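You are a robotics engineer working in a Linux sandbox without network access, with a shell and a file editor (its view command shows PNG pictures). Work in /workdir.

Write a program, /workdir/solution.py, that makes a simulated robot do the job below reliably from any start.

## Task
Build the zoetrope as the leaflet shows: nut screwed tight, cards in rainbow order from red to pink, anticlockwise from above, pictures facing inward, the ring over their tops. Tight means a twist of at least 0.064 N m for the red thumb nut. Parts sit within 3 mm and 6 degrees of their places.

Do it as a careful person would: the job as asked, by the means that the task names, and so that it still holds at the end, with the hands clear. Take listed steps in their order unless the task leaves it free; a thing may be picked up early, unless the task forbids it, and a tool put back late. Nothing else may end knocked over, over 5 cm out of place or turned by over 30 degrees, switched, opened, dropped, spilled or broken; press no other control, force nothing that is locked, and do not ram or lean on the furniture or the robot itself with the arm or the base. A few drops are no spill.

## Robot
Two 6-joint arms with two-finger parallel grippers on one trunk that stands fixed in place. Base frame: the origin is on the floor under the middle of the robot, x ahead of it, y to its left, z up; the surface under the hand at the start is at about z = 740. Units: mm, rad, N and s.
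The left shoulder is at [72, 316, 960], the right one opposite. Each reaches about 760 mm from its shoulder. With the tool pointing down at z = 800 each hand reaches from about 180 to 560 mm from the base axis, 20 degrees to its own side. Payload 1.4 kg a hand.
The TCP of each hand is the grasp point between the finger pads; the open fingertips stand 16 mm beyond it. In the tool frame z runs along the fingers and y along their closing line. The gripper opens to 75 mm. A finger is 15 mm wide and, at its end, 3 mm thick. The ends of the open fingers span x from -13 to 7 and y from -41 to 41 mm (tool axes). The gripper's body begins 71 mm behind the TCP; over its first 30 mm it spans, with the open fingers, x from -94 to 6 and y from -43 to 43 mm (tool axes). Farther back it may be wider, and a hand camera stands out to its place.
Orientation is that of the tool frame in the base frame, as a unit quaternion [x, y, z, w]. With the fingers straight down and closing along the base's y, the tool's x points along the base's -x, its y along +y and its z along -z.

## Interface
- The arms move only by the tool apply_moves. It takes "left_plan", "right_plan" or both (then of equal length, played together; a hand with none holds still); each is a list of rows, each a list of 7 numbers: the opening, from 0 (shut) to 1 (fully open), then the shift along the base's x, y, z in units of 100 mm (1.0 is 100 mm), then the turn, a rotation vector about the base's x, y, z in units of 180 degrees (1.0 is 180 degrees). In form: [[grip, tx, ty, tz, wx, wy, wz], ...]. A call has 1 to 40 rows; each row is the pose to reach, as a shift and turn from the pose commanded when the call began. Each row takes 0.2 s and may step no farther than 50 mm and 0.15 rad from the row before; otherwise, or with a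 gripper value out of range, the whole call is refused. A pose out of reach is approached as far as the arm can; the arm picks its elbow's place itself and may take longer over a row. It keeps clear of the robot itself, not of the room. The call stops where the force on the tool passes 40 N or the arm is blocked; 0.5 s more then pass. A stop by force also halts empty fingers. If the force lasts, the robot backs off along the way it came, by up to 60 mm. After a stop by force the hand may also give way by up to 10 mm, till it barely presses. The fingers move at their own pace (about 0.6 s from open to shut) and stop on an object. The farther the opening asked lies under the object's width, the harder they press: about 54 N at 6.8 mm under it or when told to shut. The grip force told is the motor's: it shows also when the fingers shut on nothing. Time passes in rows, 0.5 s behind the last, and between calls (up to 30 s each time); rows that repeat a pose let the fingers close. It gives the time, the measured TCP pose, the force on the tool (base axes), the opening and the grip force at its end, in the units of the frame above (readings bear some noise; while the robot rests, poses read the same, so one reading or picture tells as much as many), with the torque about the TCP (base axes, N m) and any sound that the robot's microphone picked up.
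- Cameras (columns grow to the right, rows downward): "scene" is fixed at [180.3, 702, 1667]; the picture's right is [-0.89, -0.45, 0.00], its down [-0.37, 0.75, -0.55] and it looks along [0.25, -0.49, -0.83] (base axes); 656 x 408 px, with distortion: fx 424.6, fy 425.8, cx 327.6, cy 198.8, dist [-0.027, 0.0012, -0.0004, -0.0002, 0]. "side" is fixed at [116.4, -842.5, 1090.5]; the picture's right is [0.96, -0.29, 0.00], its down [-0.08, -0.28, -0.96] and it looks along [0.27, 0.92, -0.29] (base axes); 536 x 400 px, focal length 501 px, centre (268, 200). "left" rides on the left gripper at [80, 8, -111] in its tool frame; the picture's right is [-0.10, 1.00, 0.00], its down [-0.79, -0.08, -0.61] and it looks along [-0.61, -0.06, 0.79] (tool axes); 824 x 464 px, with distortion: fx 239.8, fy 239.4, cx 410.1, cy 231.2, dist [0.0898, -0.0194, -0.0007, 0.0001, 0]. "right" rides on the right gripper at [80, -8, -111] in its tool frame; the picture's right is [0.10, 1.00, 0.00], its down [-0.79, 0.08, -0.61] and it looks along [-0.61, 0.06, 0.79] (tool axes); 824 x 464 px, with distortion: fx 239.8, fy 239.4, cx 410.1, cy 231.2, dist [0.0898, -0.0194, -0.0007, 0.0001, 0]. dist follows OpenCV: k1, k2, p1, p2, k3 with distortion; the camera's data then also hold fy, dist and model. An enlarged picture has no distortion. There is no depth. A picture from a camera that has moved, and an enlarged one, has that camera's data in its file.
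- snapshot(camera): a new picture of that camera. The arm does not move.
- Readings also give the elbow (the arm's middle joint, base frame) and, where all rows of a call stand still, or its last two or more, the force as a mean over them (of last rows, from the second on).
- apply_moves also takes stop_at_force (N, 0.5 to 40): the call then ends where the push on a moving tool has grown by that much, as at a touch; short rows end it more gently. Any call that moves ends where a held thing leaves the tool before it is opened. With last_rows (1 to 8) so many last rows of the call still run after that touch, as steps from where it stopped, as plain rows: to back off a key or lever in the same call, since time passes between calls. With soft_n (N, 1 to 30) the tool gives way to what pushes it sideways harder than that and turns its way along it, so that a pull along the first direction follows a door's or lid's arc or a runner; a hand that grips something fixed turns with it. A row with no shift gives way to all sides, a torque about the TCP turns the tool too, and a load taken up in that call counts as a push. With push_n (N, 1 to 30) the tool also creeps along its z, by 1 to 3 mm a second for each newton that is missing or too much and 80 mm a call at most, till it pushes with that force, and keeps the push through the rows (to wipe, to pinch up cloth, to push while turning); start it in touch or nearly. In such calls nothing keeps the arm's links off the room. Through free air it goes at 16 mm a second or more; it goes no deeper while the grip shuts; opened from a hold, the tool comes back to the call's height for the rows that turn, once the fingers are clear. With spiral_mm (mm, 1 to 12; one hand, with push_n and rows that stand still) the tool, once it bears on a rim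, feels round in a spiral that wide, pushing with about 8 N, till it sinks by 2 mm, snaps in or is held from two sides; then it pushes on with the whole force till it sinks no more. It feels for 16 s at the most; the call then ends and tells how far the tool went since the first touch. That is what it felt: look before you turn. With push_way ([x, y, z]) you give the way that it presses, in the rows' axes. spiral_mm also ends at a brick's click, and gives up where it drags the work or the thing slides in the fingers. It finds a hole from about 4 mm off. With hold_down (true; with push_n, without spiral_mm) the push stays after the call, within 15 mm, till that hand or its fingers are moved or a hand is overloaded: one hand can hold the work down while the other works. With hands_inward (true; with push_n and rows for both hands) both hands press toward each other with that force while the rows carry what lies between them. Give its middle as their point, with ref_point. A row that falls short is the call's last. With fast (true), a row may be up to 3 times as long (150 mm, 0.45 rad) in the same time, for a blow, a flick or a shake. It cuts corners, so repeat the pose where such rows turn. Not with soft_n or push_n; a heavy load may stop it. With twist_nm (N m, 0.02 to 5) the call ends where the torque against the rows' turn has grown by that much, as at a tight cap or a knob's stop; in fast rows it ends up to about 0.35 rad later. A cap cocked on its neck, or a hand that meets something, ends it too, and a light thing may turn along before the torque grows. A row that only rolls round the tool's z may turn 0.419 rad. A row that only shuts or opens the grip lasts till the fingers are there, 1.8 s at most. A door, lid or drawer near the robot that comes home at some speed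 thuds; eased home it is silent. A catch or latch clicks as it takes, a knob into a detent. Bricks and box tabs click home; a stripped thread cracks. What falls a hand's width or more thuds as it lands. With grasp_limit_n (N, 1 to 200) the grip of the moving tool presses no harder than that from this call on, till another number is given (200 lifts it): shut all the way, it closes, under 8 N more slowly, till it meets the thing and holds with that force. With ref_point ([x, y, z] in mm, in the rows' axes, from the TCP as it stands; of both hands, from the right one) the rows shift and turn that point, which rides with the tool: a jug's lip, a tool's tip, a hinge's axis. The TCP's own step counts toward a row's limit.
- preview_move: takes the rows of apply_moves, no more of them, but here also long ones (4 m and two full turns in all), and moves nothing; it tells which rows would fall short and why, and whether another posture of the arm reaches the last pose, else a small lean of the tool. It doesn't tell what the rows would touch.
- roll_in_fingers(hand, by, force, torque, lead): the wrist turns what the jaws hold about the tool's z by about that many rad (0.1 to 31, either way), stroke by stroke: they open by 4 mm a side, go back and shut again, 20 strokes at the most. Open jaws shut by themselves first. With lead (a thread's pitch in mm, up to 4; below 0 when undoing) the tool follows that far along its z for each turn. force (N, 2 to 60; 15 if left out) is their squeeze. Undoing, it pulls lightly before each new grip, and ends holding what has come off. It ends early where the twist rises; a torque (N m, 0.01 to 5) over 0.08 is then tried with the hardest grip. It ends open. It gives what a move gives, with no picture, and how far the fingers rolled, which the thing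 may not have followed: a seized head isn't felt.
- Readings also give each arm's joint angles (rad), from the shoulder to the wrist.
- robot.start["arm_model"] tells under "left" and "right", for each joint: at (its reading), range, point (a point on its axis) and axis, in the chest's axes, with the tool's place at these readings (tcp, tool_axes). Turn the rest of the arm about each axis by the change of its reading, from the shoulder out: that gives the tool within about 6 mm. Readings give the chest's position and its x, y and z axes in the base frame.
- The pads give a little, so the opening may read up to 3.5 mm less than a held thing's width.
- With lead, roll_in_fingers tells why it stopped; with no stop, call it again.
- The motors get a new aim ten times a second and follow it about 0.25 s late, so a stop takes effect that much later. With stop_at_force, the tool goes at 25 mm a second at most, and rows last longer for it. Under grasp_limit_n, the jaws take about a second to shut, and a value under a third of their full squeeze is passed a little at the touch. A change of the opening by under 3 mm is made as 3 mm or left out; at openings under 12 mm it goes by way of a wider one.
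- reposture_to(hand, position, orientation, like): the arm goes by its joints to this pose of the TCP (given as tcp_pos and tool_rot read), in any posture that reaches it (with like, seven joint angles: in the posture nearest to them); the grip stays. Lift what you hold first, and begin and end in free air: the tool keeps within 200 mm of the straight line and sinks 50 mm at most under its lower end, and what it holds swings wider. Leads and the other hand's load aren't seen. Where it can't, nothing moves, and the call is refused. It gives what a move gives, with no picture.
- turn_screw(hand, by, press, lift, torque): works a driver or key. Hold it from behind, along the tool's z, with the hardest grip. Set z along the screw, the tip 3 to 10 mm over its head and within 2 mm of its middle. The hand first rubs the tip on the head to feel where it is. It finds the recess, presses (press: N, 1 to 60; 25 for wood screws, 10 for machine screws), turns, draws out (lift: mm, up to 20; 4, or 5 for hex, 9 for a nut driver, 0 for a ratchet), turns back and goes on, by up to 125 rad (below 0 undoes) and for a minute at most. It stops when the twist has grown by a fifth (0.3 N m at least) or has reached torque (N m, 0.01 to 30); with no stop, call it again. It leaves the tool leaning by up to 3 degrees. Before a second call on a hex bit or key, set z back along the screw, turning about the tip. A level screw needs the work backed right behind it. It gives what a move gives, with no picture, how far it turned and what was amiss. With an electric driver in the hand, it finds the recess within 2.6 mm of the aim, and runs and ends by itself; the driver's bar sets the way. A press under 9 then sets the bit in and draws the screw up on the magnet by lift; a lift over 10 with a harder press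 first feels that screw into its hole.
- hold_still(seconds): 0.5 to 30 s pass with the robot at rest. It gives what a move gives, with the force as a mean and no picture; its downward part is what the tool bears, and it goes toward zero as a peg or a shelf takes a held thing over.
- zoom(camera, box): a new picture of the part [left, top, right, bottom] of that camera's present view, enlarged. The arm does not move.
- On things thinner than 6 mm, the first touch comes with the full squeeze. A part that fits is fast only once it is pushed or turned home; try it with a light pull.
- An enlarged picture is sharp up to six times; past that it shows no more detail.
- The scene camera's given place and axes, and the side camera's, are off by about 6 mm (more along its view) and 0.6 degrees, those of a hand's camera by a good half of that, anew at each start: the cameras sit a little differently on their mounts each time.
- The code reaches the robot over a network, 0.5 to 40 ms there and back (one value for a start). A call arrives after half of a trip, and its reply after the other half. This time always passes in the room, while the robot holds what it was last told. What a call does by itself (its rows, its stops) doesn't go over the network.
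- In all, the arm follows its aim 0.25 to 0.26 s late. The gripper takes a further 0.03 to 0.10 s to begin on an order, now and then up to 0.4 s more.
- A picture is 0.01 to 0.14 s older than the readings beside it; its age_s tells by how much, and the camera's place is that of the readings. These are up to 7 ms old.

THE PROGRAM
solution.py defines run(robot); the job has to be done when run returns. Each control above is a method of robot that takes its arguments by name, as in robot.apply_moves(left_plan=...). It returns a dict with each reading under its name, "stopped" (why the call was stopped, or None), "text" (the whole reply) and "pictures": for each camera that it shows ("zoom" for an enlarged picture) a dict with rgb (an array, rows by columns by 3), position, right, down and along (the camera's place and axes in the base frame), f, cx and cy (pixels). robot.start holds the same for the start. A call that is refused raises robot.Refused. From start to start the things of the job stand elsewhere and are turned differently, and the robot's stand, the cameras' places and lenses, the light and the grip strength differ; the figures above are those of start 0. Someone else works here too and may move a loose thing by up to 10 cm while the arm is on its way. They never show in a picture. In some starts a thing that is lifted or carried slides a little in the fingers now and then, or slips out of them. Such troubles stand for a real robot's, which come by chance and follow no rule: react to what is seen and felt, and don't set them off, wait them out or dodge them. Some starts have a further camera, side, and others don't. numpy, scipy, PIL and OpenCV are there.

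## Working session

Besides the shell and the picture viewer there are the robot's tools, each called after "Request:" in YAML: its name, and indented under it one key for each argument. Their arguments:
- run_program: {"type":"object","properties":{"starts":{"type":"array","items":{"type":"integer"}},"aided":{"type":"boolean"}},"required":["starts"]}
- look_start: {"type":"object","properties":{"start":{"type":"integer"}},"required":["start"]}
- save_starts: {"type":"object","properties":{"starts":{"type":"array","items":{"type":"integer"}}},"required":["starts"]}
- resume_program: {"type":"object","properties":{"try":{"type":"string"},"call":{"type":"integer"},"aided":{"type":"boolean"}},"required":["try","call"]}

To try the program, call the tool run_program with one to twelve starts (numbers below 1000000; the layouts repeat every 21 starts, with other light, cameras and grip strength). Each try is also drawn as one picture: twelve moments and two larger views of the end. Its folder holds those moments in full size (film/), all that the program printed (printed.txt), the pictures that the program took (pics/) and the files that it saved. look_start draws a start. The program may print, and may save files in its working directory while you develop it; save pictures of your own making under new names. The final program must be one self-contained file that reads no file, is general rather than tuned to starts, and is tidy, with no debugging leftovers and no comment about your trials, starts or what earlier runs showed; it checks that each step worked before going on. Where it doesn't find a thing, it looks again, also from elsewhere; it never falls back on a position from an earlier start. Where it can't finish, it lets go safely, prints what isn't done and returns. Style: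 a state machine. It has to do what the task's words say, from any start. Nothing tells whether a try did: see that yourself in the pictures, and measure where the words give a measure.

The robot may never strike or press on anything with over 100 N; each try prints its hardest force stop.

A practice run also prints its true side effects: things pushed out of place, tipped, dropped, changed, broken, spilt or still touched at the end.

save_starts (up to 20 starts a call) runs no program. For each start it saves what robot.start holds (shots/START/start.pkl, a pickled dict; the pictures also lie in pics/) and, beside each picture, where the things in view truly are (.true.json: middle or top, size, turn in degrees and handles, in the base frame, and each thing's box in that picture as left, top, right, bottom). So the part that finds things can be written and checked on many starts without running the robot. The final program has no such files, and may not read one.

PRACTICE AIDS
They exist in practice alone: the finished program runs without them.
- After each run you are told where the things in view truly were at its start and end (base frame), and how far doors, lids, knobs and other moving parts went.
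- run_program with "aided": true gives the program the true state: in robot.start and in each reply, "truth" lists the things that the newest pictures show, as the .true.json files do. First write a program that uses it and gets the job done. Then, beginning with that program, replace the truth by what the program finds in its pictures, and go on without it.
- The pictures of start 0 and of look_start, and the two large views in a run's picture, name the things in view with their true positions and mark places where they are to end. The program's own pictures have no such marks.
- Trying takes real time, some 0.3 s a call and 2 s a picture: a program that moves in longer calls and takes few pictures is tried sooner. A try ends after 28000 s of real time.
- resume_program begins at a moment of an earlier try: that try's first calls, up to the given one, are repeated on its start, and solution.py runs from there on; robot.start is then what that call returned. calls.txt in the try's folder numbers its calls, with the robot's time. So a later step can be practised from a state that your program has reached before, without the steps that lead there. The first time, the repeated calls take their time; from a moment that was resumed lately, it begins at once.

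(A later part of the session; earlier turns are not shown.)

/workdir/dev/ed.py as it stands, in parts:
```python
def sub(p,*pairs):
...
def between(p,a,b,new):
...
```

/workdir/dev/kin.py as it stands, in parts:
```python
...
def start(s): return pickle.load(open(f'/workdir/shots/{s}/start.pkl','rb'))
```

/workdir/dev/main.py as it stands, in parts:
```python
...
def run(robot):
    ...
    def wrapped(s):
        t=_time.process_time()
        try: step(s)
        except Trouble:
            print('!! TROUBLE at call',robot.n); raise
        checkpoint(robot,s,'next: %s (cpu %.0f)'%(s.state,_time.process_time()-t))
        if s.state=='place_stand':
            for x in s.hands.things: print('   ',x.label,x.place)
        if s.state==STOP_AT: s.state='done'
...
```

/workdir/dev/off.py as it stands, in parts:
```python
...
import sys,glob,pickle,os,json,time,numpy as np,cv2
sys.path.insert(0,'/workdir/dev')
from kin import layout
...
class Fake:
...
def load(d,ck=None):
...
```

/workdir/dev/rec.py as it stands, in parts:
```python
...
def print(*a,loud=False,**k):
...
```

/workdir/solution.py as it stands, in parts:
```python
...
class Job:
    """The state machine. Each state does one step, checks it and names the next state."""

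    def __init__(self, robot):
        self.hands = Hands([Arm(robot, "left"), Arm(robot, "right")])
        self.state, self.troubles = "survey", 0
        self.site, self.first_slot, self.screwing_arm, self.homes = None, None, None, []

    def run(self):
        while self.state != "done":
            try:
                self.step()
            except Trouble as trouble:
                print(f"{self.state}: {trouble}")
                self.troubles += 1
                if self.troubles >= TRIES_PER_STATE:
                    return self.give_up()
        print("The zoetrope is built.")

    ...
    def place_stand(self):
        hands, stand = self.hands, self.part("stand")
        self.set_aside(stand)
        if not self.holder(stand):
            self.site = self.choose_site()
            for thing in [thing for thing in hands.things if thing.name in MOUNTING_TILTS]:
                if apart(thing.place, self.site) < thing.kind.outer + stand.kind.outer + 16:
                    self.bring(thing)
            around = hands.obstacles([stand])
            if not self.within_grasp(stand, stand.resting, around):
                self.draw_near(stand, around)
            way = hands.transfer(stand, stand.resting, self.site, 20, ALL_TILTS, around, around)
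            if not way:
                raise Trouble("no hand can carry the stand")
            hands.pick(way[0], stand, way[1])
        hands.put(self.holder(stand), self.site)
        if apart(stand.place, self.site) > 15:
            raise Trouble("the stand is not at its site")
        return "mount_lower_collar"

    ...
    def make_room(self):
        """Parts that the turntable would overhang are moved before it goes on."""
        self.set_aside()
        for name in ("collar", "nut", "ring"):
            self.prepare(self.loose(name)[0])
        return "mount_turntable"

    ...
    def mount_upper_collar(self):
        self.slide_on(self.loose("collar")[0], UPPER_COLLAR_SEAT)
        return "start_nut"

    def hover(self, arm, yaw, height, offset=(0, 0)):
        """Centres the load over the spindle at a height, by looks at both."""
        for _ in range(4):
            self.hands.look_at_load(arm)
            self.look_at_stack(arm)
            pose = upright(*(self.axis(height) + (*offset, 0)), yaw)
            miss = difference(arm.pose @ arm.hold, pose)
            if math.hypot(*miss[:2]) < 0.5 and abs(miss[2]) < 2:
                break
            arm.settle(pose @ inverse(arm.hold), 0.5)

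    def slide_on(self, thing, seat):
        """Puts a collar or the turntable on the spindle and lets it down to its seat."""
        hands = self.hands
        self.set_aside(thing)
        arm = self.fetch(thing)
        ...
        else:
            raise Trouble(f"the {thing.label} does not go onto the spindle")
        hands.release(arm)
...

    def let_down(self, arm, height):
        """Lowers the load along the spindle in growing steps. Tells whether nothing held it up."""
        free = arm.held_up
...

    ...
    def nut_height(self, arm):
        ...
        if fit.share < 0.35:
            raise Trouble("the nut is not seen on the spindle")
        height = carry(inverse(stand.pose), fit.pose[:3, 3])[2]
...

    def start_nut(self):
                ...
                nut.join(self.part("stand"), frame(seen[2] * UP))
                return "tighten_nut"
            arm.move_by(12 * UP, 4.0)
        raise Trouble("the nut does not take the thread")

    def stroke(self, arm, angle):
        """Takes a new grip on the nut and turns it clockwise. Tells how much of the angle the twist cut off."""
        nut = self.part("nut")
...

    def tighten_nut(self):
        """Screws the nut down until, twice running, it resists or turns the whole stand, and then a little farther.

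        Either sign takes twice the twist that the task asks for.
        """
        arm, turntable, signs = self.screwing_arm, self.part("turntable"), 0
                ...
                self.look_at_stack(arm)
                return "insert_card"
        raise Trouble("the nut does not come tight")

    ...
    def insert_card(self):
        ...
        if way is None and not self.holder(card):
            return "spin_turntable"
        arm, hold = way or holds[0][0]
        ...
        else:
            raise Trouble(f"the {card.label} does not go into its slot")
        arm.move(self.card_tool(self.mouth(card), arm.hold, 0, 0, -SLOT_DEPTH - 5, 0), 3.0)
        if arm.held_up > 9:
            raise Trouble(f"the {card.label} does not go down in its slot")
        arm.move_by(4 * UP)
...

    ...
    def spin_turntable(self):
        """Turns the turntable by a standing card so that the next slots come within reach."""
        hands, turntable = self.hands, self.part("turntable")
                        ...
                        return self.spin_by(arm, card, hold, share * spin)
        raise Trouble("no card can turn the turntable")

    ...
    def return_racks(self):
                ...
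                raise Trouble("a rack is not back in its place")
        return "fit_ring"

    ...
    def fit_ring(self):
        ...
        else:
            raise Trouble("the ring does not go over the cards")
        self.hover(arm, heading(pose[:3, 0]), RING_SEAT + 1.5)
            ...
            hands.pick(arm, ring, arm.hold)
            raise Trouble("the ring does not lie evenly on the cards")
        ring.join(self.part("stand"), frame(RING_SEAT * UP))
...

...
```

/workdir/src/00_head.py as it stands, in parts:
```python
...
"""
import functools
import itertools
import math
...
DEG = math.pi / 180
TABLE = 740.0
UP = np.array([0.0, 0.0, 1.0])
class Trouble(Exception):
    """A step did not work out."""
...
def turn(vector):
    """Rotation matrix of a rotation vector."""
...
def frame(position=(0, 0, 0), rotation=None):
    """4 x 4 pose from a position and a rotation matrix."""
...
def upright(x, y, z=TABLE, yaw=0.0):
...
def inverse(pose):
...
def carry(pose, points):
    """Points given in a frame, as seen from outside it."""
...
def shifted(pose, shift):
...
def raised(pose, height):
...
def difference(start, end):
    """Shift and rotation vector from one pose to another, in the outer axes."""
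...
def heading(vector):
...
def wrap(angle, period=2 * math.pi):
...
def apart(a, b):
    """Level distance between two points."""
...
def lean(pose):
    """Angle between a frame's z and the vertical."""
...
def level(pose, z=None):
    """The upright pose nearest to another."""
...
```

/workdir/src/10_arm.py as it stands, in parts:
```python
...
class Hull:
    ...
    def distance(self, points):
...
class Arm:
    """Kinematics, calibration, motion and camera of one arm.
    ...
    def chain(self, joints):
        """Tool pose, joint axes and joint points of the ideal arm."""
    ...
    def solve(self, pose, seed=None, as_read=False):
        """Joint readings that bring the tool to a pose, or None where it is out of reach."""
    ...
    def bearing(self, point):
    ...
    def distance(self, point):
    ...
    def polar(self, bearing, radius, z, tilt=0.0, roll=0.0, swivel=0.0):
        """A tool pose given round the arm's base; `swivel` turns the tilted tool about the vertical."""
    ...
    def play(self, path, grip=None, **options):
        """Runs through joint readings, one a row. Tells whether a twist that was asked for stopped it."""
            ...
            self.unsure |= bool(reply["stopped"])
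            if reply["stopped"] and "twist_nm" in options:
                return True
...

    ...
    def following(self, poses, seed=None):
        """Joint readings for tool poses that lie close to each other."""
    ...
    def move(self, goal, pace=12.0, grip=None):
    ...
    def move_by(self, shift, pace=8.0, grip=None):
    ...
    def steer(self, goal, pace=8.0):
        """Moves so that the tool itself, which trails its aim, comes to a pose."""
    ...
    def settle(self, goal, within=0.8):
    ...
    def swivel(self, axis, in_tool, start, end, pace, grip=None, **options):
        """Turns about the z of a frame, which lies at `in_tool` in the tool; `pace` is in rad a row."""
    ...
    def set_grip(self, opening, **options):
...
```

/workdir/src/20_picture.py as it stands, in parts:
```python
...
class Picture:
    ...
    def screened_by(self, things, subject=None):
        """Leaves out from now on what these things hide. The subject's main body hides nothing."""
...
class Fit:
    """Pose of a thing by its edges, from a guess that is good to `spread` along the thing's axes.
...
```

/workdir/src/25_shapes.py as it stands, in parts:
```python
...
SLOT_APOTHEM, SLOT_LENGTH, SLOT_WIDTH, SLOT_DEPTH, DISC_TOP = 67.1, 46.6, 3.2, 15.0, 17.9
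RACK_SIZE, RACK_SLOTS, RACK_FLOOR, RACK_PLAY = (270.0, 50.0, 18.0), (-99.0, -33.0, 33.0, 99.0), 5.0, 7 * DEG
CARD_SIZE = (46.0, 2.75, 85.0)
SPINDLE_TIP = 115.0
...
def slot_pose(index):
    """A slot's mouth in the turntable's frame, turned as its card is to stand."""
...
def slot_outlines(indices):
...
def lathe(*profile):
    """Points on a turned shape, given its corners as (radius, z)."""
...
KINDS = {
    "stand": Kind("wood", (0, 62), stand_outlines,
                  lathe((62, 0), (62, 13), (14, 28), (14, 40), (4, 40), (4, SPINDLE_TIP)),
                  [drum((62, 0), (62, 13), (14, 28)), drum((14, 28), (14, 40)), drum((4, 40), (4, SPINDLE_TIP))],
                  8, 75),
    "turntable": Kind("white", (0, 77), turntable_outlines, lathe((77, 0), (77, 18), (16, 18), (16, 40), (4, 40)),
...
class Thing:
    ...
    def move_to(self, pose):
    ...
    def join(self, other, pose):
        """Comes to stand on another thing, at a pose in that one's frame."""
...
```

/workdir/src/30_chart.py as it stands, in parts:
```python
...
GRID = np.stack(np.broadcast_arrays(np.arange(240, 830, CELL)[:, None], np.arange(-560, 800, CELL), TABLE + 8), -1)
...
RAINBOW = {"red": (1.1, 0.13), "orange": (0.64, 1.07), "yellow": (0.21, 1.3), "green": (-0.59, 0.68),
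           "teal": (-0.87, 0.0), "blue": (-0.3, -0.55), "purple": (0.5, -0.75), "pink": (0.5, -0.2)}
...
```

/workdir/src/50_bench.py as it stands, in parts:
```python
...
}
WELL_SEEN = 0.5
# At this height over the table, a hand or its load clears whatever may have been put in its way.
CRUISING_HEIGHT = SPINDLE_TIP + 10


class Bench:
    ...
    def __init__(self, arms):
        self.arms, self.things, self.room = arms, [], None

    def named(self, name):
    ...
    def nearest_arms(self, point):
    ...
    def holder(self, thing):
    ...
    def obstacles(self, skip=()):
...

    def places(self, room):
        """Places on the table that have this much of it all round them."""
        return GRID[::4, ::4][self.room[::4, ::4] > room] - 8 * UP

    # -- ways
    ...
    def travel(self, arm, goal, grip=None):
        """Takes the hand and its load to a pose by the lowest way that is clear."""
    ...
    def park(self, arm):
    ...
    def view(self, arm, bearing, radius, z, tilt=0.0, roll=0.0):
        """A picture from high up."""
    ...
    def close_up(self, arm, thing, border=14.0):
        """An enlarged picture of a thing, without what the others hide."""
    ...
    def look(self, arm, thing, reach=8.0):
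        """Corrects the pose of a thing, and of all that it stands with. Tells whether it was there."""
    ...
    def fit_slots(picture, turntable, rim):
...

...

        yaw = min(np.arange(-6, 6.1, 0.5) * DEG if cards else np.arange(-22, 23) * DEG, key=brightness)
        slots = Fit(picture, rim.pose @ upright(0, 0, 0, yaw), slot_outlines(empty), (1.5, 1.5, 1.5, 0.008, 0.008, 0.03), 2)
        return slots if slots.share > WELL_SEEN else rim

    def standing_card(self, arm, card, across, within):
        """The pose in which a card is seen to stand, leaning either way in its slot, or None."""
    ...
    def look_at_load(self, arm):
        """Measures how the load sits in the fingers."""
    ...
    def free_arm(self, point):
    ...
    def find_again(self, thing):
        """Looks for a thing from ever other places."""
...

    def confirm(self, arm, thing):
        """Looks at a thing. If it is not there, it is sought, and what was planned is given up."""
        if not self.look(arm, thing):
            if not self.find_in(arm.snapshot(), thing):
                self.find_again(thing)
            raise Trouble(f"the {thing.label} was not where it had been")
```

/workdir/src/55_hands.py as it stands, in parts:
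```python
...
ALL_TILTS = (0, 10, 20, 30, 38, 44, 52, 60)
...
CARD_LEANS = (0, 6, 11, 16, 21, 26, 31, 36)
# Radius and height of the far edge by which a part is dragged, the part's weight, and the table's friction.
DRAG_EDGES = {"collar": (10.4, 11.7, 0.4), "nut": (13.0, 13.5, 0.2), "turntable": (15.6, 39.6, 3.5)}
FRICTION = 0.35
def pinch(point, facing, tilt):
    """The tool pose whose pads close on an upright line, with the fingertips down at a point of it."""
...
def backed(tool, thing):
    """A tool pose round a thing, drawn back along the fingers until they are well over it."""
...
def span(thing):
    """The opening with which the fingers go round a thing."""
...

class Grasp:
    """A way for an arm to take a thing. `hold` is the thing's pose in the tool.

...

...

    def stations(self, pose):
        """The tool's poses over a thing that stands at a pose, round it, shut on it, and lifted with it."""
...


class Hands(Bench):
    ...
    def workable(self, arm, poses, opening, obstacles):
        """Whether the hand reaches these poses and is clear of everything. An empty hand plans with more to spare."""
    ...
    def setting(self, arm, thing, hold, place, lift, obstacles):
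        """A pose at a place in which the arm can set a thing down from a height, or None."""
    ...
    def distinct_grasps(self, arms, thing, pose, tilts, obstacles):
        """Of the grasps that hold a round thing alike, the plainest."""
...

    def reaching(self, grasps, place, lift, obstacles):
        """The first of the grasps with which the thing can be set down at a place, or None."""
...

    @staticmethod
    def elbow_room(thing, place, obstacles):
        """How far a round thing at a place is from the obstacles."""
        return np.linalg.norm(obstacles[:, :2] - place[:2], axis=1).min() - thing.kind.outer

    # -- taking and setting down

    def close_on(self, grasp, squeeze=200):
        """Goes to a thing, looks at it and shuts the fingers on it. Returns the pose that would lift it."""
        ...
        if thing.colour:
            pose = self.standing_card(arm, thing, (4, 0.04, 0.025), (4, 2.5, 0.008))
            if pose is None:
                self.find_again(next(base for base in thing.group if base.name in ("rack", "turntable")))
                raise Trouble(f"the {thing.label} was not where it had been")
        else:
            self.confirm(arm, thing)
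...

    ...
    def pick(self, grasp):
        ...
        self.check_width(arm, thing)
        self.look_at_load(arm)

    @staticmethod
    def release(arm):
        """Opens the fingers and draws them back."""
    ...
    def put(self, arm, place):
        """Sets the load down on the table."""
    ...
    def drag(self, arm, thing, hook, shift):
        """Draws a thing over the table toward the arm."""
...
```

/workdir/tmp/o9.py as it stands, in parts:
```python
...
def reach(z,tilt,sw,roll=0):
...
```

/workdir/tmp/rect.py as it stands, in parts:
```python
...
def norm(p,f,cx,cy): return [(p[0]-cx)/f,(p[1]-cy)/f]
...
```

```bash
cd /workdir && python3 - <<'EOF'
import sys; sys.path.insert(0,'/workdir/dev')
from ed import *
sub('src/50_bench.py','self.arms, self.things, self.room = arms, [], None','self.arms, self.things, self.unseen, self.room = arms, [], [], None',
'''        yaw = min(np.arange(-6, 6.1, 0.5) * DEG if cards else np.arange(-22, 23) * DEG, key=brightness)
        slots = Fit(picture, rim.pose @ upright(0, 0, 0, yaw), slot_outlines(empty), (1.5, 1.5, 1.5, 0.008, 0.008, 0.03), 2)
        return slots if slots.share > WELL_SEEN else rim
''','''        for widest in (5, 22) if cards else (22,):
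            guess = rim.pose @ upright(0, 0, 0, min(np.linspace(-widest, widest, 45) * DEG, key=brightness))
            slots = Fit(picture, guess, slot_outlines(empty), (1.5, 1.5, 1.5, 0.008, 0.008, 0.03), 2)
            if slots.share > WELL_SEEN:
                return slots
        return rim
''')
between('src/50_bench.py','    def confirm(self, arm, thing):',None,'''    def confirm(self, arm, thing):
        """Looks at a thing. If it is not there, it is noted as unseen and the step is given up."""
        if not self.look(arm, thing):
            self.unseen.append(thing)
            raise Trouble(f"the {thing.label} is not where it was")
''')
sub('src/55_hands.py','''                self.find_again(next(base for base in thing.group if base.name in ("rack", "turntable")))
                raise Trouble(f"the {thing.label} was not where it had been")
''','''                self.unseen += [base for base in thing.group if base.name in ("rack", "turntable")]
                raise Trouble(f"the {thing.label} is not where it was")
''','''        self.look_at_load(arm)
        arm.way_out = arm.aimed
''','''        with contextlib.suppress(Trouble):
            self.look_at_load(arm)
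        arm.way_out = arm.aimed
''','''    @staticmethod
    def check_width(arm, thing):
        if not max(1.2, thing.kind.width - 5) < arm.opening < thing.kind.width + 3:
            raise Trouble(f"the {thing.label} is not between the fingers")
''','''    @staticmethod
    def check_width(arm, thing):
        if not grips(arm, thing):
            raise Trouble(f"the {thing.label} is not between the fingers")
''','''class Grasp:''','''def grips(arm, thing):
    return max(1.2, thing.kind.width - 5) < arm.opening < thing.kind.width + 3


class Grasp:''')
sub('src/00_head.py','import functools\n','import collections\nimport contextlib\nimport functools\n')
EOF
cat > src/58_workshop.py <<'EOF'
# ---------------------------------------------------------------- the stack, and bringing parts to it

# Heights over the table at which the parts come to rest on the spindle, in the order of their mounting.
SPINDLE_SEATS = (40.0, 52.0, 92.0, 104.5)
TURNTABLE_SEAT, UPPER_COLLAR_SEAT, NUT_SEAT = SPINDLE_SEATS[1:]
CARD_TOP = TURNTABLE_SEAT + DISC_TOP - SLOT_DEPTH + CARD_SIZE[2]
RING_SEAT = 128.7
MOUNTING_TILTS = {"collar": (0, 10, 20, 30), "turntable": (20, 30), "nut": (0,), "ring": (0, 10, 20, 30)}
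CARD_TILTS = (0, 12, 24)
CARD_ORDER = ("blue", "teal", "green", "yellow", "purple", "pink", "red", "orange")
CARD_DIP = 8 * DEG
# How far from its base an arm can turn the nut.
NUT_REACH = 445


def card_tool(mouth, hold, along, across, height, dip):
    """The tool pose that has a card's corner on the camera's side at a place in a slot, and lowest by `dip`."""
    corner = math.copysign(CARD_SIZE[0] / 2, hold[0, 0])
    place = (corner - math.copysign(1, corner) * along, across, height)
    return mouth @ frame(place, turn((0, math.copysign(dip, corner), 0))) @ frame((-corner, 0, 0)) @ inverse(hold)


class Workshop(Hands):
    """Knows what has been built, and gets each further part into a hand that can mount it."""

    site, first_slot = None, 0

    def part(self, name):
        return self.named(name)[0]

    @property
    def stack(self):
        return self.part("stand").group if self.room is not None else []

    @property
    def anchor(self):
        """The part of the stack that is best seen."""
        if not self.waiting_cards():
            return self.part("nut")
        return self.part("turntable" if self.part("turntable") in self.stack else "stand")

    def axis(self, height):
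        """The point of the spindle at a height over the table."""
        return carry(self.part("stand").pose, height * UP)

    def loose(self, *names):
        """The parts of these kinds that are still to be mounted: one in hand first, then the nearest."""
        return sorted((thing for thing in self.things if thing.name in names and thing not in self.stack),
                      key=lambda thing: (not self.holder(thing), apart(thing.place, self.axis(0))))

    def waiting_cards(self):
        return sorted(self.loose("card"), key=lambda card: CARD_ORDER.index(card.colour))

    def look_at_stack(self, arm):
        self.confirm(arm, self.anchor)

    # -- the round parts

    def choose_site(self):
        """A place for the stand that both arms reach and that few things are near."""
        left, right = self.arms
        racks, parts = np.vstack([rack.surface for rack in self.named("rack")]), self.loose(*MOUNTING_TILTS)

        def cost(place):
            room = np.linalg.norm(racks[:, :2] - place[:2], axis=1).min()
            gaps = [apart(place, thing.place) - thing.kind.outer for thing in parts]
            return (3 * max(0, left.distance(place) - 420) + 50 * max(0, left.distance(place) - NUT_REACH + 10)
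                    + 2 * max(0, right.distance(place) - 500) + 10 * max(0, 105 - room) + max(0, 150 - room)
                    + sum(60 * (gap < 80) + 25 * (gap < 120) for gap in gaps) + 0.2 * left.distance(place))

        self.site = min((place for place in self.places(70, 2) if 370 < place[0] < 530 and -40 < place[1] < 220), key=cost)

    def outlook(self, thing):
        """Obstacles round a part at the time when it is mounted, those apart from the stack, and the stack's place."""
        stand, beside = self.part("stand"), self.obstacles([thing, *self.stack])
        middle = self.site if self.off_site() else stand.place
        shapes = [stand.kind.surface]
        if thing.name != "turntable" and not (len(self.stack) == 1 and thing is self.loose("collar")[0]):
            shapes.append(KINDS["turntable"].surface + TURNTABLE_SEAT * UP)
        if thing.name == "ring":
            shapes.append(lathe((72, 70), (72, CARD_TOP)))
        return np.vstack([beside, np.vstack(shapes) + middle]), beside, middle

    def off_site(self):
        """Whether the stand is away from its site and can still be carried there."""
        return len(self.stack) <= 2 and (self.site is None or apart(self.part("stand").place, self.site) > 12)

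    def mounting(self, thing, pose):
        """A grasp that mounts a part which lies at a pose, or None."""
        around, beside, middle = self.outlook(thing)
        if self.elbow_room(thing, pose[:3, 3], around) < 10:
            return None
        seat, lift = (RING_SEAT, 29) if thing.name == "ring" else (UPPER_COLLAR_SEAT, 36)
        arms = [arm for arm in self.nearest_arms(pose[:3, 3]) if thing.name != "nut" or arm.distance(middle) < NUT_REACH]
        grasps = self.distinct_grasps(arms, thing, pose, MOUNTING_TILTS[thing.name], around)
        return self.reaching(grasps, middle + seat * UP, lift, beside)

    def prepare(self, thing):
        """Brings a part to where it can be taken for mounting, and returns the grasp for that."""
        for _ in range(5):
            grasp = self.mounting(thing, thing.resting)
            if grasp:
                return grasp
            self.bring(thing)
        raise Trouble(f"the {thing.label} cannot be made ready")

    def fetch(self, thing):
        """Gets a part into a hand for mounting, and returns that arm."""
        self.set_aside(thing)
        if not self.holder(thing):
            self.pick(self.prepare(thing))
        return self.holder(thing)

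    def takings(self, thing, pose):
        """All ways to take a part that lies at a pose."""
        return self.distinct_grasps(self.nearest_arms(pose[:3, 3]), thing, pose, ALL_TILTS, self.obstacles(thing.group))

    def free_places(self, thing, obstacles):
        """Places where a part can lie, the nearest first."""
        return sorted((place for place in self.places(max(thing.kind.outer + 5, 35))
                       if self.elbow_room(thing, place, obstacles) > 25), key=lambda place: apart(place, thing.place))

    def bring(self, thing):
        """Carries a part to a place from which it can be mounted, else nearer to one."""
        grasps, around = list(self.takings(thing, thing.resting)), self.obstacles([thing])
        if not grasps:
            return self.draw_near(thing)
        places = [place for place in self.free_places(thing, np.vstack([around, self.outlook(thing)[0]]))
                  if apart(place, thing.place) > 15]

        def suits(place):
            outward = (place - self.nearest_arms(place)[0].base) * (0.03, 0.03, 0)
            return self.mounting(thing, frame(place + outward)) and self.mounting(thing, frame(place))

        def remoteness(place):
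            return max(arm.distance(place) for arm in self.arms)

        halfway = sorted((place for place in places if remoteness(place) < remoteness(thing.place) - 30), key=remoteness)
        for place in itertools.chain(filter(suits, places), halfway):
            grasp = self.reaching(grasps, place, 20, around)
            if grasp:
                self.pick(grasp)
                return self.put(grasp.arm, place)
        raise Trouble(f"there is no better place for the {thing.label}")

    def draw_near(self, thing):
        """Drags a part by the shortest way to where a hand can take it."""
        arm, around = self.nearest_arms(thing.place)[0], self.obstacles([thing])
        for length, aside in itertools.product(range(30, 150, 15) if thing.name in DRAG_EDGES else (), (0, 20, -20, 40, -40)):
            shift = turn((0, 0, arm.bearing(thing.place) + aside * DEG)) @ (-length, 0, 0)
            hook = self.hook(arm, thing, shift, around)
            if hook is not None and any(self.takings(thing, shifted(thing.resting, 0.7 * shift))):
                return self.drag(arm, thing, hook, shift)
        raise Trouble(f"the {thing.label} is out of reach")

    def set_aside(self, keep=None):
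        """Sets down whatever a hand holds but `keep`, at the nearest free place."""
        for arm in self.arms:
            if arm.load and arm.load is not keep:
                around = self.obstacles()
                place = next((place for place in self.free_places(arm.load, around)
                              if self.setting(arm, arm.load, arm.hold, place, 20, around) is not None), None)
                if place is None:
                    raise Trouble(f"there is no room to set the {arm.load.label} down")
                self.put(arm, place)

    # -- the cards

    def slot_of(self, card):
        """The mouth of the slot that a card belongs in, in the turntable's frame."""
        return slot_pose(self.first_slot + list(RAINBOW).index(card.colour))

    def mouth(self, card, spin=0.0):
        """The same in the room, with the turntable turned on by an angle."""
        return self.part("turntable").pose @ upright(0, 0, 0, spin) @ self.slot_of(card)

    def card_grasps(self, card):
        """The ways to take a card that rock its rack least."""
        leans = (0,) if card in self.stack else CARD_LEANS
        grasps = sorted(self.grasps(self.nearest_arms(card.place)[0], card, level(card.pose), CARD_TILTS,
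                                    self.obstacles([card]), leans), key=lambda grasp: max(grasp.lean, RACK_PLAY))
        return [grasp for grasp in grasps if grasp.lean < max(RACK_PLAY, grasps[0].lean) + 6 * DEG]

    def serving(self, grasps, spin=0.0):
        """The first of the grasps that brings its card into its slot, or None."""
        beside = self.obstacles(self.stack)
        for grasp in grasps:
            mouth = self.mouth(grasp.thing, spin)
            poses = [card_tool(mouth, grasp.hold, 2.5, across, 16, CARD_DIP) for across in (-25, 0)]
            if self.workable(grasp.arm, poses + [card_tool(mouth, grasp.hold, 0, 0, -SLOT_DEPTH, 0)], 14, beside):
                return grasp
        return None

    def served_in_a_row(self, choices, spin):
        """How many of the next cards, each with its choice of grasps, go in with the turntable turned by an angle."""
        return len(list(itertools.takewhile(lambda grasps: self.serving(grasps, spin), choices)))
EOF
cat > src/60_job.py <<'EOF'
# ---------------------------------------------------------------- the job

STROKE = 104 * DEG
# Level offsets of further tries at a fit.
SEARCH = [(0, 0), (0, 0), (1.2, 0), (-1.2, 0), (0, 1.2), (0, -1.2), (2.2, 0), (-2.2, 0)]
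TROUBLES_PER_PART = 8


class Job:
    """The state machine. Each state does one step, checks it and names the next state."""

    def __init__(self, robot):
        self.shop = Workshop([Arm(robot, "left"), Arm(robot, "right")])
        self.state, self.troubles = "survey", collections.Counter()
        self.arm, self.let_go, self.rack_place = None, None, None
        self.tight, self.centred = False, False

    def run(self):
        while self.state != "done":
            try:
                self.state = getattr(self, self.state)()
            except Trouble as trouble:
                print(f"{self.state}: {trouble}")
                self.troubles[len(self.shop.stack)] += 1
                self.state = "recover" if self.setbacks < TROUBLES_PER_PART else "give_up"

    @property
    def setbacks(self):
        """How many steps have failed with the stack as it is now."""
        return self.troubles[len(self.shop.stack)]

    def due(self):
        """The state that the build has come to."""
        shop, count = self.shop, len(self.shop.stack)
        if not count:
            return "survey"
        if self.let_go:
            return "find_part"
        if shop.off_site() or shop.holder(shop.part("stand")):
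            return "place_stand"
        if count < 5:
            return ("mount_collar", "mount_turntable", "mount_collar", "start_nut")[count - 1]
        if not self.tight:
            return "reach_nut"
        if shop.waiting_cards():
            return "take_card"
        if shop.loose("ring"):
            return "fit_ring"
        return "finish" if self.centred else "lift_ring"

    # -- beginning, mishaps and end

    def survey(self):
        self.shop.survey((0, 7, -7, 4, -4, 10, -10, 2)[self.setbacks] * DEG)
        return "place_stand"

    def withdraw(self):
        """Notes what a hand has lost, and brings the hands out of touch."""
        for arm in self.shop.arms:
            if arm.load:
                arm.set_grip(0)
                arm.load.move_to(arm.pose @ arm.hold)
                if not grips(arm, arm.load):
                    self.let_go, arm.load = arm.load, None
            if arm.way_out is not None:
                if not arm.load:
                    arm.set_grip(max(arm.grip, arm.opening + 12))
                way_out, arm.way_out = arm.way_out, None
                arm.move(way_out, 8.0)

    def recover(self):
        """Looks for what was missed, and after a second setback at everything."""
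        shop = self.shop
        self.withdraw()
        if self.setbacks == 2 and shop.stack and not self.let_go:
            shop.unseen += [thing for thing in [shop.anchor] + shop.loose(*MOUNTING_TILTS) if not shop.holder(thing)]
        while shop.unseen:
            shop.find_again(shop.unseen.pop(0))
        return self.due()

    def find_part(self):
        """Looks for a part that has left the fingers: on its seat, in its rack, then on the table."""
        shop, thing = self.shop, self.let_go
        lost_at, self.arm = level(thing.pose, TABLE), shop.free_arm(shop.axis(0))
        if thing.name != "stand":
            shop.view(self.arm, self.arm.bearing(shop.axis(0)) + 4 * DEG * (-1) ** self.setbacks,
                      self.arm.distance(shop.axis(0)) - 40, 935, 5 * DEG)
        if thing.name == "stand" or not self.take_in(thing):
            if thing.colour:
                self.find_card(thing)
            else:
                thing.move_to(lost_at)
                shop.find_again(thing)
        self.let_go = None
        return self.due()

    def find_card(self, card):
        shop = self.shop
        card.pose = self.rack_place[0].pose @ self.rack_place[1]
        grasps = shop.card_grasps(card)
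        if grasps:
            shop.travel(grasps[0].arm, grasps[0].stations(card.pose)[0], grasps[0].opening)
        if not grasps or shop.standing_card(grasps[0].arm, card, *IN_RACK) is None:
            raise Trouble(f"the {card.label} stands neither in its slot nor in its rack")
        card.join(*self.rack_place)

    def check_part(self):
        if not self.take_in(self.let_go):
            raise Trouble(f"the {self.let_go.label} is not on its seat")
        self.let_go = None
        return self.due()

    def take_in(self, thing):
        """Adds a part to the stack if it is next in turn and is seen on its seat. Tells whether it was."""
        shop, count = self.shop, len(self.shop.stack)
        if thing.colour:
            return self.card_stands(thing)
        if thing.name == "ring":
            return not shop.waiting_cards() and self.ring_lies()
        if thing.name != ("collar", "turntable", "collar", "nut")[count - 1]:
            return False
        if thing.name != "turntable":
            shop.look_at_stack(self.arm)
        seat = SPINDLE_SEATS[count - 1]
        height = self.height_on_spindle(thing, seat + 7 * (thing.name == "nut"))
        if height is None or (abs(height - seat) > 4 and thing.name != "nut"):
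            return False
        thing.join(shop.part("stand"), frame((height if thing.name == "nut" else seat) * UP))
        return True

    def height_on_spindle(self, thing, guess):
        """The height over the table at which a part is seen on the spindle, or None."""
        thing.pose, slack = upright(*self.shop.axis(guess)), 0.3 + thing.kind.outer / 40
        fit = Fit(self.shop.close_up(self.arm, thing), thing.pose, thing.kind.outlines,
                  (slack, slack, 6, 0.002, 0.002, 1e-4), 5, 0.006)
        return guess + fit.step[2] if fit.share > 0.35 else None

    def give_up(self):
        print(f"Not done: the step '{self.due()}' and those after it.")
        for action in (self.withdraw, self.shop.set_aside, self.clear_hands):
            try:
                action()
            except Trouble as trouble:
                print(f"give_up: {trouble}")
        return "done"

    def clear_hands(self):
        for arm in self.shop.arms:
            self.shop.park(arm)

    def finish(self):
        self.clear_hands()
        print("The zoetrope is built.")
        return "done"

    # -- stand, collars and turntable

    def place_stand(self):
        """Carries the stand to a site that both hands reach."""
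        shop, stand = self.shop, self.shop.part("stand")
        shop.set_aside(stand)
        if not shop.holder(stand):
            shop.choose_site()
            for thing in shop.loose(*MOUNTING_TILTS):
                for _ in range(3):
                    if apart(thing.place, shop.site) < thing.kind.outer + stand.kind.outer + 16:
                        shop.bring(thing)
            if not shop.off_site():
                return self.due()
            grasp = shop.reaching(shop.takings(stand, stand.resting), shop.site, 20, shop.obstacles(shop.stack))
            if not grasp:
                raise Trouble("no hand can carry the stand")
            shop.pick(grasp)
        shop.put(shop.holder(stand), shop.site)
        if shop.off_site():
            raise Trouble("the stand is not at its site")
        return self.due()

    def mount_collar(self):
        return self.slide_on(self.shop.loose("collar")[0])

    def mount_turntable(self):
        """Parts that the turntable would hinder the hands from taking are moved before it goes on."""
        shop, turntable = self.shop, self.shop.part("turntable")
        if not shop.holder(turntable):
            shop.set_aside()
            for thing in shop.loose("collar", "nut", "ring"):
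                if apart(thing.place, shop.axis(0)) < thing.kind.outer + 170:
                    shop.prepare(thing)
        return self.slide_on(turntable)

    def approach(self, thing, seat, height):
        """Fetches a part and brings it over the spindle, turned so that the hand can take it down. Returns that turn."""
        shop = self.shop
        self.arm = arm = shop.fetch(thing)
        pose = shop.setting(arm, thing, arm.hold, shop.axis(seat), height - seat, shop.obstacles(shop.stack))
        if pose is None:
            shop.set_aside()
            raise Trouble(f"the {thing.label} does not reach its seat as it is held")
        shop.travel(arm, raised(pose, height - seat) @ inverse(arm.hold))
        return heading(pose[:3, 0])

    def hover(self, yaw, height, offset):
        """Centres the load over the spindle at a height, by looks at both."""
        shop, arm = self.shop, self.arm
        for _ in range(5):
            shop.look_at_load(arm)
            shop.look_at_stack(arm)
            pose = upright(*(shop.axis(height) + (*offset, 0)), yaw)
            miss = difference(arm.pose @ arm.hold, pose)
            if math.hypot(*miss[:2]) < 0.5 and abs(miss[2]) < 2:
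                break
            arm.settle(pose @ inverse(arm.hold), 0.5)
        arm.way_out = raised(arm.aimed, 5)

    def slide_on(self, thing):
        """Puts a collar or the turntable on the spindle and lets it down to its seat."""
        seat = SPINDLE_SEATS[len(self.shop.stack) - 1]
        yaw = self.approach(thing, seat, SPINDLE_TIP + 13)
        for offset in SEARCH:
            self.hover(yaw, SPINDLE_TIP + 5, offset)
            if self.let_down(seat + 3):
                return self.leave_load()
            self.arm.move(self.arm.way_out, 6.0)
        raise Trouble(f"the {thing.label} does not go onto the spindle")

    def let_down(self, height):
        """Lowers the load along the spindle in growing steps. Tells whether nothing held it up."""
        arm, free = self.arm, self.arm.held_up
        for step in (12, 6, 12, 25, 25, 25):
            rest = (arm.pose @ arm.hold)[2, 3] - self.shop.axis(height)[2]
            if rest > 1.5:
                arm.move_by(-min(step, rest) * UP, 4.0 if step < 20 else 8.0)
            if arm.held_up - free > 4.5:
                return rest - min(step, rest) + arm.held_up - free < 5
        return True

    def leave_load(self):
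        self.let_go = self.arm.load
        self.shop.release(self.arm)
        return "check_part"

    # -- the nut

    def start_nut(self):
        """Presses the nut on the spindle's tip and turns it, until a light pull shows that the thread has taken."""
        shop, nut = self.shop, self.shop.part("nut")
        self.arm = arm = shop.fetch(nut)
        yaw = arm.bearing(shop.axis(0)) - heading(-inverse(arm.hold)[:3, 0])
        shop.travel(arm, upright(*shop.axis(SPINDLE_TIP + 14), yaw + 60 * DEG) @ inverse(arm.hold))
        for offset in SEARCH:
            self.hover(yaw + 60 * DEG, SPINDLE_TIP + 3, offset)
            free = arm.held_up
            arm.move_by((shop.axis(SPINDLE_TIP - 7) - (arm.pose @ arm.hold)[:3, 3])[2] * UP, 2.5)
            arm.swivel(upright(*(arm.aimed @ arm.hold)[:3, 3], yaw), arm.hold, 60 * DEG, -STROKE, 0.11)
            arm.move_by(12 * UP, 3.0)
            if self.thread_holds(free):
                arm.move_by(-9 * UP, 3.0)
                arm.load = None
                nut.join(shop.part("stand"), frame((SPINDLE_TIP - 4) * UP))
                return "tighten_nut"
        raise Trouble("the nut does not take the thread")

    def thread_holds(self, free):
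        """Whether the nut has stayed on the spindle as the hand rose, or has drawn the hand down."""
        shop, arm = self.shop, self.arm
        with contextlib.suppress(Trouble):
            shop.look_at_load(arm)
            shop.look_at_stack(arm)
        seen = carry(inverse(shop.part("stand").pose), (arm.pose @ arm.hold)[:3, 3])
        return seen[2] < SPINDLE_TIP + 0.5 or arm.held_up - free < -4

    def nut_height(self):
        shop, nut = self.shop, self.shop.part("nut")
        shop.look_at_stack(self.arm)
        height = self.height_on_spindle(nut, nut.place[2] - shop.axis(0)[2])
        if height is None:
            raise Trouble("the nut is not seen on the spindle")
        nut.join(shop.part("stand"), frame(height * UP))
        return height

    def reach_nut(self):
        """Brings the open fingers round the nut on the spindle."""
        shop, nut = self.shop, self.shop.part("nut")
        self.arm = arm = shop.nearest_arms(nut.place)[0]
        shop.travel(arm, backed(pinch(nut.place + nut.kind.floor * UP, arm.bearing(nut.place), 0), nut), span(nut))
        self.nut_height()
        arm.way_out = arm.aimed
        arm.steer(pinch(nut.place + nut.kind.floor * UP, arm.bearing(nut.place), 0))
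        return "tighten_nut"

    def stroke(self, angle):
        """Takes a new grip on the nut and turns it clockwise. Tells how much of the angle the twist cut off."""
        arm, nut = self.arm, self.shop.part("nut")
        axis, hold = upright(*nut.place, arm.bearing(nut.place)), inverse(pinch(nut.kind.floor * UP, 0, 0))

        def roll(pose):
            return wrap(heading(-pose[:3, 0]) - arm.bearing(nut.place))

        arm.way_out = backed(arm.pose, nut)
        arm.set_grip(nut.kind.width + 10)
        arm.swivel(axis, hold, roll(arm.aimed), STROKE, 0.4, fast=True)
        arm.way_out = backed(arm.pose, nut)
        arm.set_grip(0, grasp_limit_n=15)
        self.shop.check_width(arm, nut)
        twist = {"twist_nm": 0.15} if angle > STROKE else {}
        stopped = arm.swivel(raised(axis, -3.5), hold, STROKE, STROKE - angle, 0.12, **twist)
        rest = roll(arm.pose) - (STROKE - angle)
        arm.way_out = backed(arm.pose, nut)
        arm.set_grip(nut.kind.width + 10)
        return rest if stopped else 0.0

    def tighten_nut(self):
        """Screws the nut down until, twice running, it resists or turns the whole stand, and then a little farther.

        Either sign takes twice the twist that the task asks for.
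        """
        turntable, signs = self.shop.part("turntable"), 0
        for _ in range(24):
            yaw = heading(turntable.pose[:3, 0])
            rest = self.stroke(2 * STROKE)
            seated = self.nut_height() < NUT_SEAT + 1.5
            followed = abs(wrap(yaw - heading(turntable.pose[:3, 0]), 45 * DEG)) > 4 * DEG
            signs = signs + 1 if seated and (followed or rest > (STROKE if signs else 0)) else 0
            if signs == 2:
                self.stroke(30 * DEG)
                self.tight = True
                self.shop.part("nut").join(self.shop.part("stand"), frame(NUT_SEAT * UP))
                self.arm.move(self.arm.way_out)
                self.shop.look_at_stack(self.arm)
                return "take_card"
        raise Trouble("the nut does not come tight")

    # -- the cards

    def take_card(self):
        shop, cards = self.shop, self.shop.waiting_cards()
        if shop.holder(cards[0]):
            return "insert_card"
        if len(cards) == len(RAINBOW):
            choices, shop.first_slot = [shop.card_grasps(card) for card in cards], 0
            shop.first_slot = max(range(8), key=lambda index: shop.served_in_a_row(choices, index * math.pi / 4))
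        grasps = shop.card_grasps(cards[0])
        if not grasps:
            raise Trouble(f"the {cards[0].label} is out of reach")
        grasp = shop.serving(grasps)
        if not grasp:
            return "spin_turntable"
        rack = cards[0].group[0]
        self.rack_place = rack, inverse(rack.pose) @ cards[0].pose
        shop.pick(grasp)
        return "insert_card"

    def insert_card(self):
        """Brings the held card over its slot from outside, enters it and pushes it to the bottom."""
        shop, card = self.shop, self.shop.waiting_cards()[0]
        self.arm = arm = shop.holder(card)
        shop.travel(arm, card_tool(shop.mouth(card), arm.hold, 2.5, -25, 16, CARD_DIP))
        shop.look_at_load(arm)
        shop.look_at_stack(arm)
        for offset in (0, 0, 0.6, -0.6, 1.2, -1.2):
            arm.way_out = card_tool(shop.mouth(card), arm.hold, 2.5, 0, 12, CARD_DIP)
            arm.steer(arm.way_out, 6.0)
            self.aim_card(card, offset)
            if self.enter_slot(card):
                break
            arm.way_out = raised(arm.aimed, 24)
            arm.move(arm.way_out, 5.0)
            shop.look_at_load(arm)
        else:
            raise Trouble(f"the {card.label} does not go into its slot")
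        arm.move(card_tool(shop.mouth(card), arm.hold, 0, 0, -SLOT_DEPTH - 5, 0), 3.0)
        if self.card_corners(card)[:, 2].max() > 4.5 - SLOT_DEPTH:
            raise Trouble(f"the {card.label} does not go down in its slot")
        arm.move_by(4 * UP)
        return self.leave_load()

    def card_corners(self, card):
        """The lower corners of the held card in its slot's frame, that on the camera's side first."""
        near = math.copysign(CARD_SIZE[0] / 2, self.arm.hold[0, 0])
        return carry(inverse(self.shop.mouth(card)) @ self.arm.pose @ self.arm.hold, [(near, 0, 0), (-near, 0, 0)])

    def aim_card(self, card, offset):
        """Brings the card's lowest corner just over the slot, until a new look agrees."""
        shop, arm = self.shop, self.arm
        for _ in range(6):
            arm.steer(card_tool(shop.mouth(card), arm.hold, 2.5, offset, 3.5, CARD_DIP))
            shop.look_at_load(arm)
            shop.look_at_stack(arm)
            x, y, z = self.card_corners(card)[0]
            if abs(y - offset) < 0.35 and abs(CARD_SIZE[0] / 2 - abs(x) - 2.5) < 1.2 and abs(z - 3.5) < 1.5:
                break

    def enter_slot(self, card):
        """Dips the corner in, runs it against the slot's end, which gives way, and stands the card up there.

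        Tells whether both corners are in.
        """
        shop, arm, turntable = self.shop, self.arm, self.shop.part("turntable")
        way = math.copysign(DEG, arm.hold[0, 0])
        arm.move_by(-(self.card_corners(card)[0, 2] + 3.5) * UP, 2.0)
        steps = [(1.2, 0, -3.5, 8), (0, 0, -3.5, 8), (0, 1, -3.5, 8), (0, 1.5, -5, 6.3), (0, 2, -6.8, 4.5),
                 (0, 2.3, -8.4, 2.5), (0, 2.5, -10, 0.5)]
        arm.play(arm.following(card_tool(shop.mouth(card, spin * way), arm.hold, along, 0, height, dip * DEG)
                               for along, spin, height, dip in steps for _ in range(2)))
        turntable.move_to(turntable.pose @ upright(0, 0, 0, 2 * way))
        shop.look_at_stack(arm)
        corners = self.card_corners(card)
        return corners[:, 2].max() < -5.5 and abs(corners[0, 1]) < 2

    def card_stands(self, card):
        """Adds a card to the stack if it is seen at the bottom of its slot. Tells whether it was."""
        shop = self.shop
        shop.look_at_stack(self.arm)
        seat = shop.slot_of(card) @ frame(-SLOT_DEPTH * UP)
        card.pose = shop.part("turntable").pose @ seat
        seen = shop.standing_card(self.arm, card, *IN_SLOT)
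        if seen is None or seen[2, 3] - card.place[2] > 3.5:
            return False
        card.join(shop.part("turntable"), seat)
        return True

    def spin_turntable(self):
        """Turns the turntable by a standing card so that the next slots come within reach."""
        shop, turntable = self.shop, self.shop.part("turntable")
        choices, spins = [shop.card_grasps(card) for card in shop.waiting_cards()[:4]], np.arange(-180, 181, 15) * DEG
        counts = [shop.served_in_a_row(choices, spin) for spin in spins]
        ranks = sorted(((min(counts[max(0, i - 1):i + 2]) + counts[i], -abs(spin), spin)
                        for i, spin in enumerate(spins) if counts[i]), reverse=True)
        handles = [grasp for card in shop.stack if card.colour for grasp in shop.card_grasps(card)]
        for share, (_, _, spin), grasp in itertools.product((1, 0.5), ranks, handles):
            in_tool = grasp.hold @ inverse(grasp.thing.pose) @ turntable.pose
            arc = [turntable.pose @ upright(0, 0, 0, angle) @ inverse(in_tool) for angle in np.linspace(0, share * spin, 8)]
            if shop.workable(grasp.arm, arc + [backed(arc[-1], grasp.thing)], 14, shop.obstacles(shop.stack)):
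                self.spin_by(grasp, share * spin)
                return "take_card"
        raise Trouble("no card can turn the turntable")

    def spin_by(self, grasp, spin):
        shop, arm, card, turntable = self.shop, grasp.arm, grasp.thing, self.shop.part("turntable")
        shop.travel(arm, grasp.stations(card.pose)[0], grasp.opening)
        shop.look_at_stack(arm)
        shop.close_on(grasp, 20)
        axis, arm.way_out = level(turntable.pose), None
        try:
            arm.swivel(axis, inverse(arm.aimed) @ axis, 0, spin, 0.07)
        finally:
            done = heading((arm.pose @ grasp.hold)[:3, 0]) - heading(card.pose[:3, 0])
            turntable.move_to(turntable.pose @ upright(0, 0, 0, done))
            arm.way_out = backed(arm.pose, card)
        arm.set_grip(span(card) - 4)
        arm.move(arm.way_out)
        shop.look_at_stack(arm)

    # -- the ring

    def fit_ring(self):
        """Lowers the ring until it rests with the cards' tops in its groove, and centres it there."""
        ring = self.shop.part("ring")
        yaw, arm = self.approach(ring, RING_SEAT, CARD_TOP + 18), self.arm
        for offset in SEARCH:
            self.hover(yaw, CARD_TOP + 5, offset)
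            free = arm.held_up
            arm.move_by((RING_SEAT - CARD_TOP - 3) * UP, 3.0)
            if arm.held_up - free < 4:
                break
            arm.move(arm.way_out, 6.0)
        else:
            raise Trouble("the ring does not go over the cards")
        for _ in range(4):
            miss = self.ring_miss()
            if miss is None or math.hypot(*miss[:2]) < 0.6:
                break
            arm.move_by(-miss * (1, 1, 0), 1.5)
        arm.move_by(-4 * UP, 2.0)
        return self.leave_load()

    def ring_miss(self):
        """How far the ring lies from its seat, or None. The nut's height is taken from the ring's, which is better seen."""
        shop, ring, nut = self.shop, self.shop.part("ring"), self.shop.part("nut")
        shop.look_at_stack(self.arm)
        picture = shop.close_up(self.arm, ring)
        fit = Fit(picture, ring.pose, ring_outlines, (4, 4, 4, 0.03, 0.03, 1e-4), 4)
        if fit.share < WELL_SEEN:
            return None
        ring.pose, height = fit.pose, fit.pose[2, 3] - shop.axis(RING_SEAT)[2]
        middle = Fit(picture.screened_by(shop.things, nut), raised(nut.pose, np.clip(height, -4, 4)), nut_outlines,
                     (4, 4, 1e-3, 1e-3, 1e-3, 1e-4), 4)
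        return np.r_[ring.place[:2] - middle.pose[:2, 3], height]

    def ring_lies(self):
        """Adds the ring to the stack if it is seen on the cards, and notes whether it is centred. Tells whether it was seen."""
        ring, stand = self.shop.part("ring"), self.shop.part("stand")
        ring.pose = upright(*self.shop.axis(RING_SEAT))
        miss = self.ring_miss()
        if miss is not None:
            self.centred = math.hypot(*miss[:2]) < 1.6 + 0.3 * self.troubles[len(stand.group) + 1] and abs(miss[2]) < 5
            self.centred &= lean(ring.pose) < 3 * DEG
            ring.join(stand, inverse(stand.pose) @ ring.pose)
        return miss is not None

    def lift_ring(self):
        """Takes the ring off again, as it does not lie evenly."""
        shop, ring = self.shop, self.shop.part("ring")
        self.troubles[len(shop.stack)] += 1
        grasp = next(shop.distinct_grasps(shop.nearest_arms(ring.place), ring, level(ring.pose), MOUNTING_TILTS["ring"],
                                          shop.obstacles(shop.stack)), None)
        if grasp is None or self.setbacks >= TROUBLES_PER_PART:
            raise Trouble("the ring does not lie evenly on the cards")
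        shop.pick(grasp)
        return "fit_ring"


def run(robot):
    Job(robot).run()
EOF
python3 - <<'EOF'
import sys; sys.path.insert(0,'/workdir/dev')
from ed import *
sub('src/50_bench.py','''    def places(self, room):
        """Places on the table that have this much of it all round them."""
        return GRID[::4, ::4][self.room[::4, ::4] > room] - 8 * UP
''','''    def places(self, room, every=5):
        """Places on the table, every so many cells, that have this much of it all round them."""
        return GRID[::every, ::every][self.room[::every, ::every] > room] - 8 * UP
''','''WELL_SEEN = 0.5
''','''WELL_SEEN = 0.5
# How loosely a card stands across its plane and within it (see fit_card).
IN_RACK, IN_SLOT = ((4, 0.04, 0.025), (4, 2.5, 0.008)), ((0.5, 0.03, 0.01), (0.5, 4, 0.005))
''')
sub('src/55_hands.py','(4, 0.04, 0.025), (4, 2.5, 0.008))','*IN_RACK)')
EOF
cat > tmp/k2.py <<'EOF'
import sys; sys.path.insert(0,'/workdir/dev')
from off import *
st=pickle.load(open('shots/0/start.pkl','rb'))
a=Arm(Fake(st),'left')
print(a.limits, a.pivots, a.axes, a.zero)
rng=np.random.default_rng(0)
out=[]
for i in range(3000):
    q=rng.uniform(*a.limits.T); q[2]=0.35
    pose,ax,pv=a.chain(q)
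    w=carry(inverse(pose),pv[4]); 
    out.append((*w,math.dist(pv[4],pv[1]),math.dist(pv[3],pv[1]),math.dist(carry(pose,(-44,0,-200)),a.base)))
out=np.array(out); print(out.min(0),out.max(0))
t=time.time(); 
for i in range(100): a.solve(a.polar(0,700,760))
print(time.time()-t)
t=time.time(); 
for i in range(100): a.solve(a.polar(0,400,760))
print(time.time()-t)
EOF
python3 tmp/k2.py
```

```text
[[-2.55  2.99]
 [-1.51  2.03]
 [ 0.35  3.02]
 [-1.51  1.51]
 [ 0.06  3.08]
 [-2.03  2.03]] [[  60.   299.9  919. ]
 [  71.5  316.3  959.9]
 [  76.3  323.  1223.8]
 [ 220.8  528.7 1203. ]
 [ 243.8  561.6 1129.3]
 [ 221.   529.6 1093.7]] [[ 0.    0.   -1.  ]
 [-0.82  0.57  0.  ]
 [-0.82  0.57  0.  ]
 [-0.82  0.57  0.  ]
 [ 0.57  0.82  0.01]
 [ 0.   -0.01  1.  ]] [-0.96  0.03  1.86  1.24  1.58 -0.96]
[ -83.51  -39.59 -166.28  511.53  515.49  500.13] [ -26.43   39.56 -166.28  599.41  515.49  632.6 ]
0.2854142189025879
0.20232033729553223
```

```bash
cd /workdir && python3 -c "
import pickle
r=pickle.load(open('tmp/rooms.pkl','rb')); print({k:getattr(v,'shape',None) for k,v in r.items()})"; for d in runs/03[1-6]*; do echo $d $(ls $d | grep ck_ | head -1); done; cat tmp/l.py; grep -n "def layout" -A14 dev/kin.py
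```

```text
{0: (197, 454), 1: (197, 454), 2: (197, 454), 3: (197, 454), 4: (197, 454), 5: (197, 454), 6: (197, 454), 7: (197, 454), 8: (197, 454), 9: (197, 454), 10: (197, 454), 11: (197, 454), 18: (197, 454)}
runs/031_start0 ck_0041.pkl
runs/031_start1 ck_0041.pkl
runs/031_start5 ck_0041.pkl
runs/031_start6 ck_0041.pkl
runs/032_start10 ck_0041.pkl
runs/032_start11 ck_0041.pkl
runs/032_start17
runs/032_start18 ck_0041.pkl
runs/032_start2 ck_0041.pkl
runs/032_start3 ck_0041.pkl
runs/032_start4 ck_0041.pkl
runs/032_start7 ck_0041.pkl
runs/032_start8 ck_0041.pkl
runs/032_start9 ck_0041.pkl
runs/033_start4
runs/034_start4
runs/035_start4
runs/036_start4
import sys; sys.path.insert(0,'/workdir/dev')
from off import *
B=[np.array([60,300]),np.array([60,-300])]
for s in range(20):
    T=truth(s); out=[]
    for n,l in T.items():
        if 'card' in n and 'rack' not in n: continue
        for t in l:
            c=np.array(t['centre'][:2]); d=min(np.linalg.norm(c-b) for b in B)
            out.append('%s %d,%d%s'%(n.split()[-1][:4],c[0],c[1],(' y%d'%(wrap(t['yaw']*DEG,math.pi)/DEG) if 'rack' in n else '')+(' R%d'%d if d>600 else '')))
    print(s,' | '.join(out))
38:def layout(s):
39-    T={}
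40-    for f in glob.glob(f'/workdir/shots/{s}/pics/*.true.json'):
41-        for t in json.load(open(f))['things']: T[(t['name'],tuple(t['centre']))]=t
42-    return list(T.values())
43-def start(s): return pickle.load(open(f'/workdir/shots/{s}/start.pkl','rb'))
```

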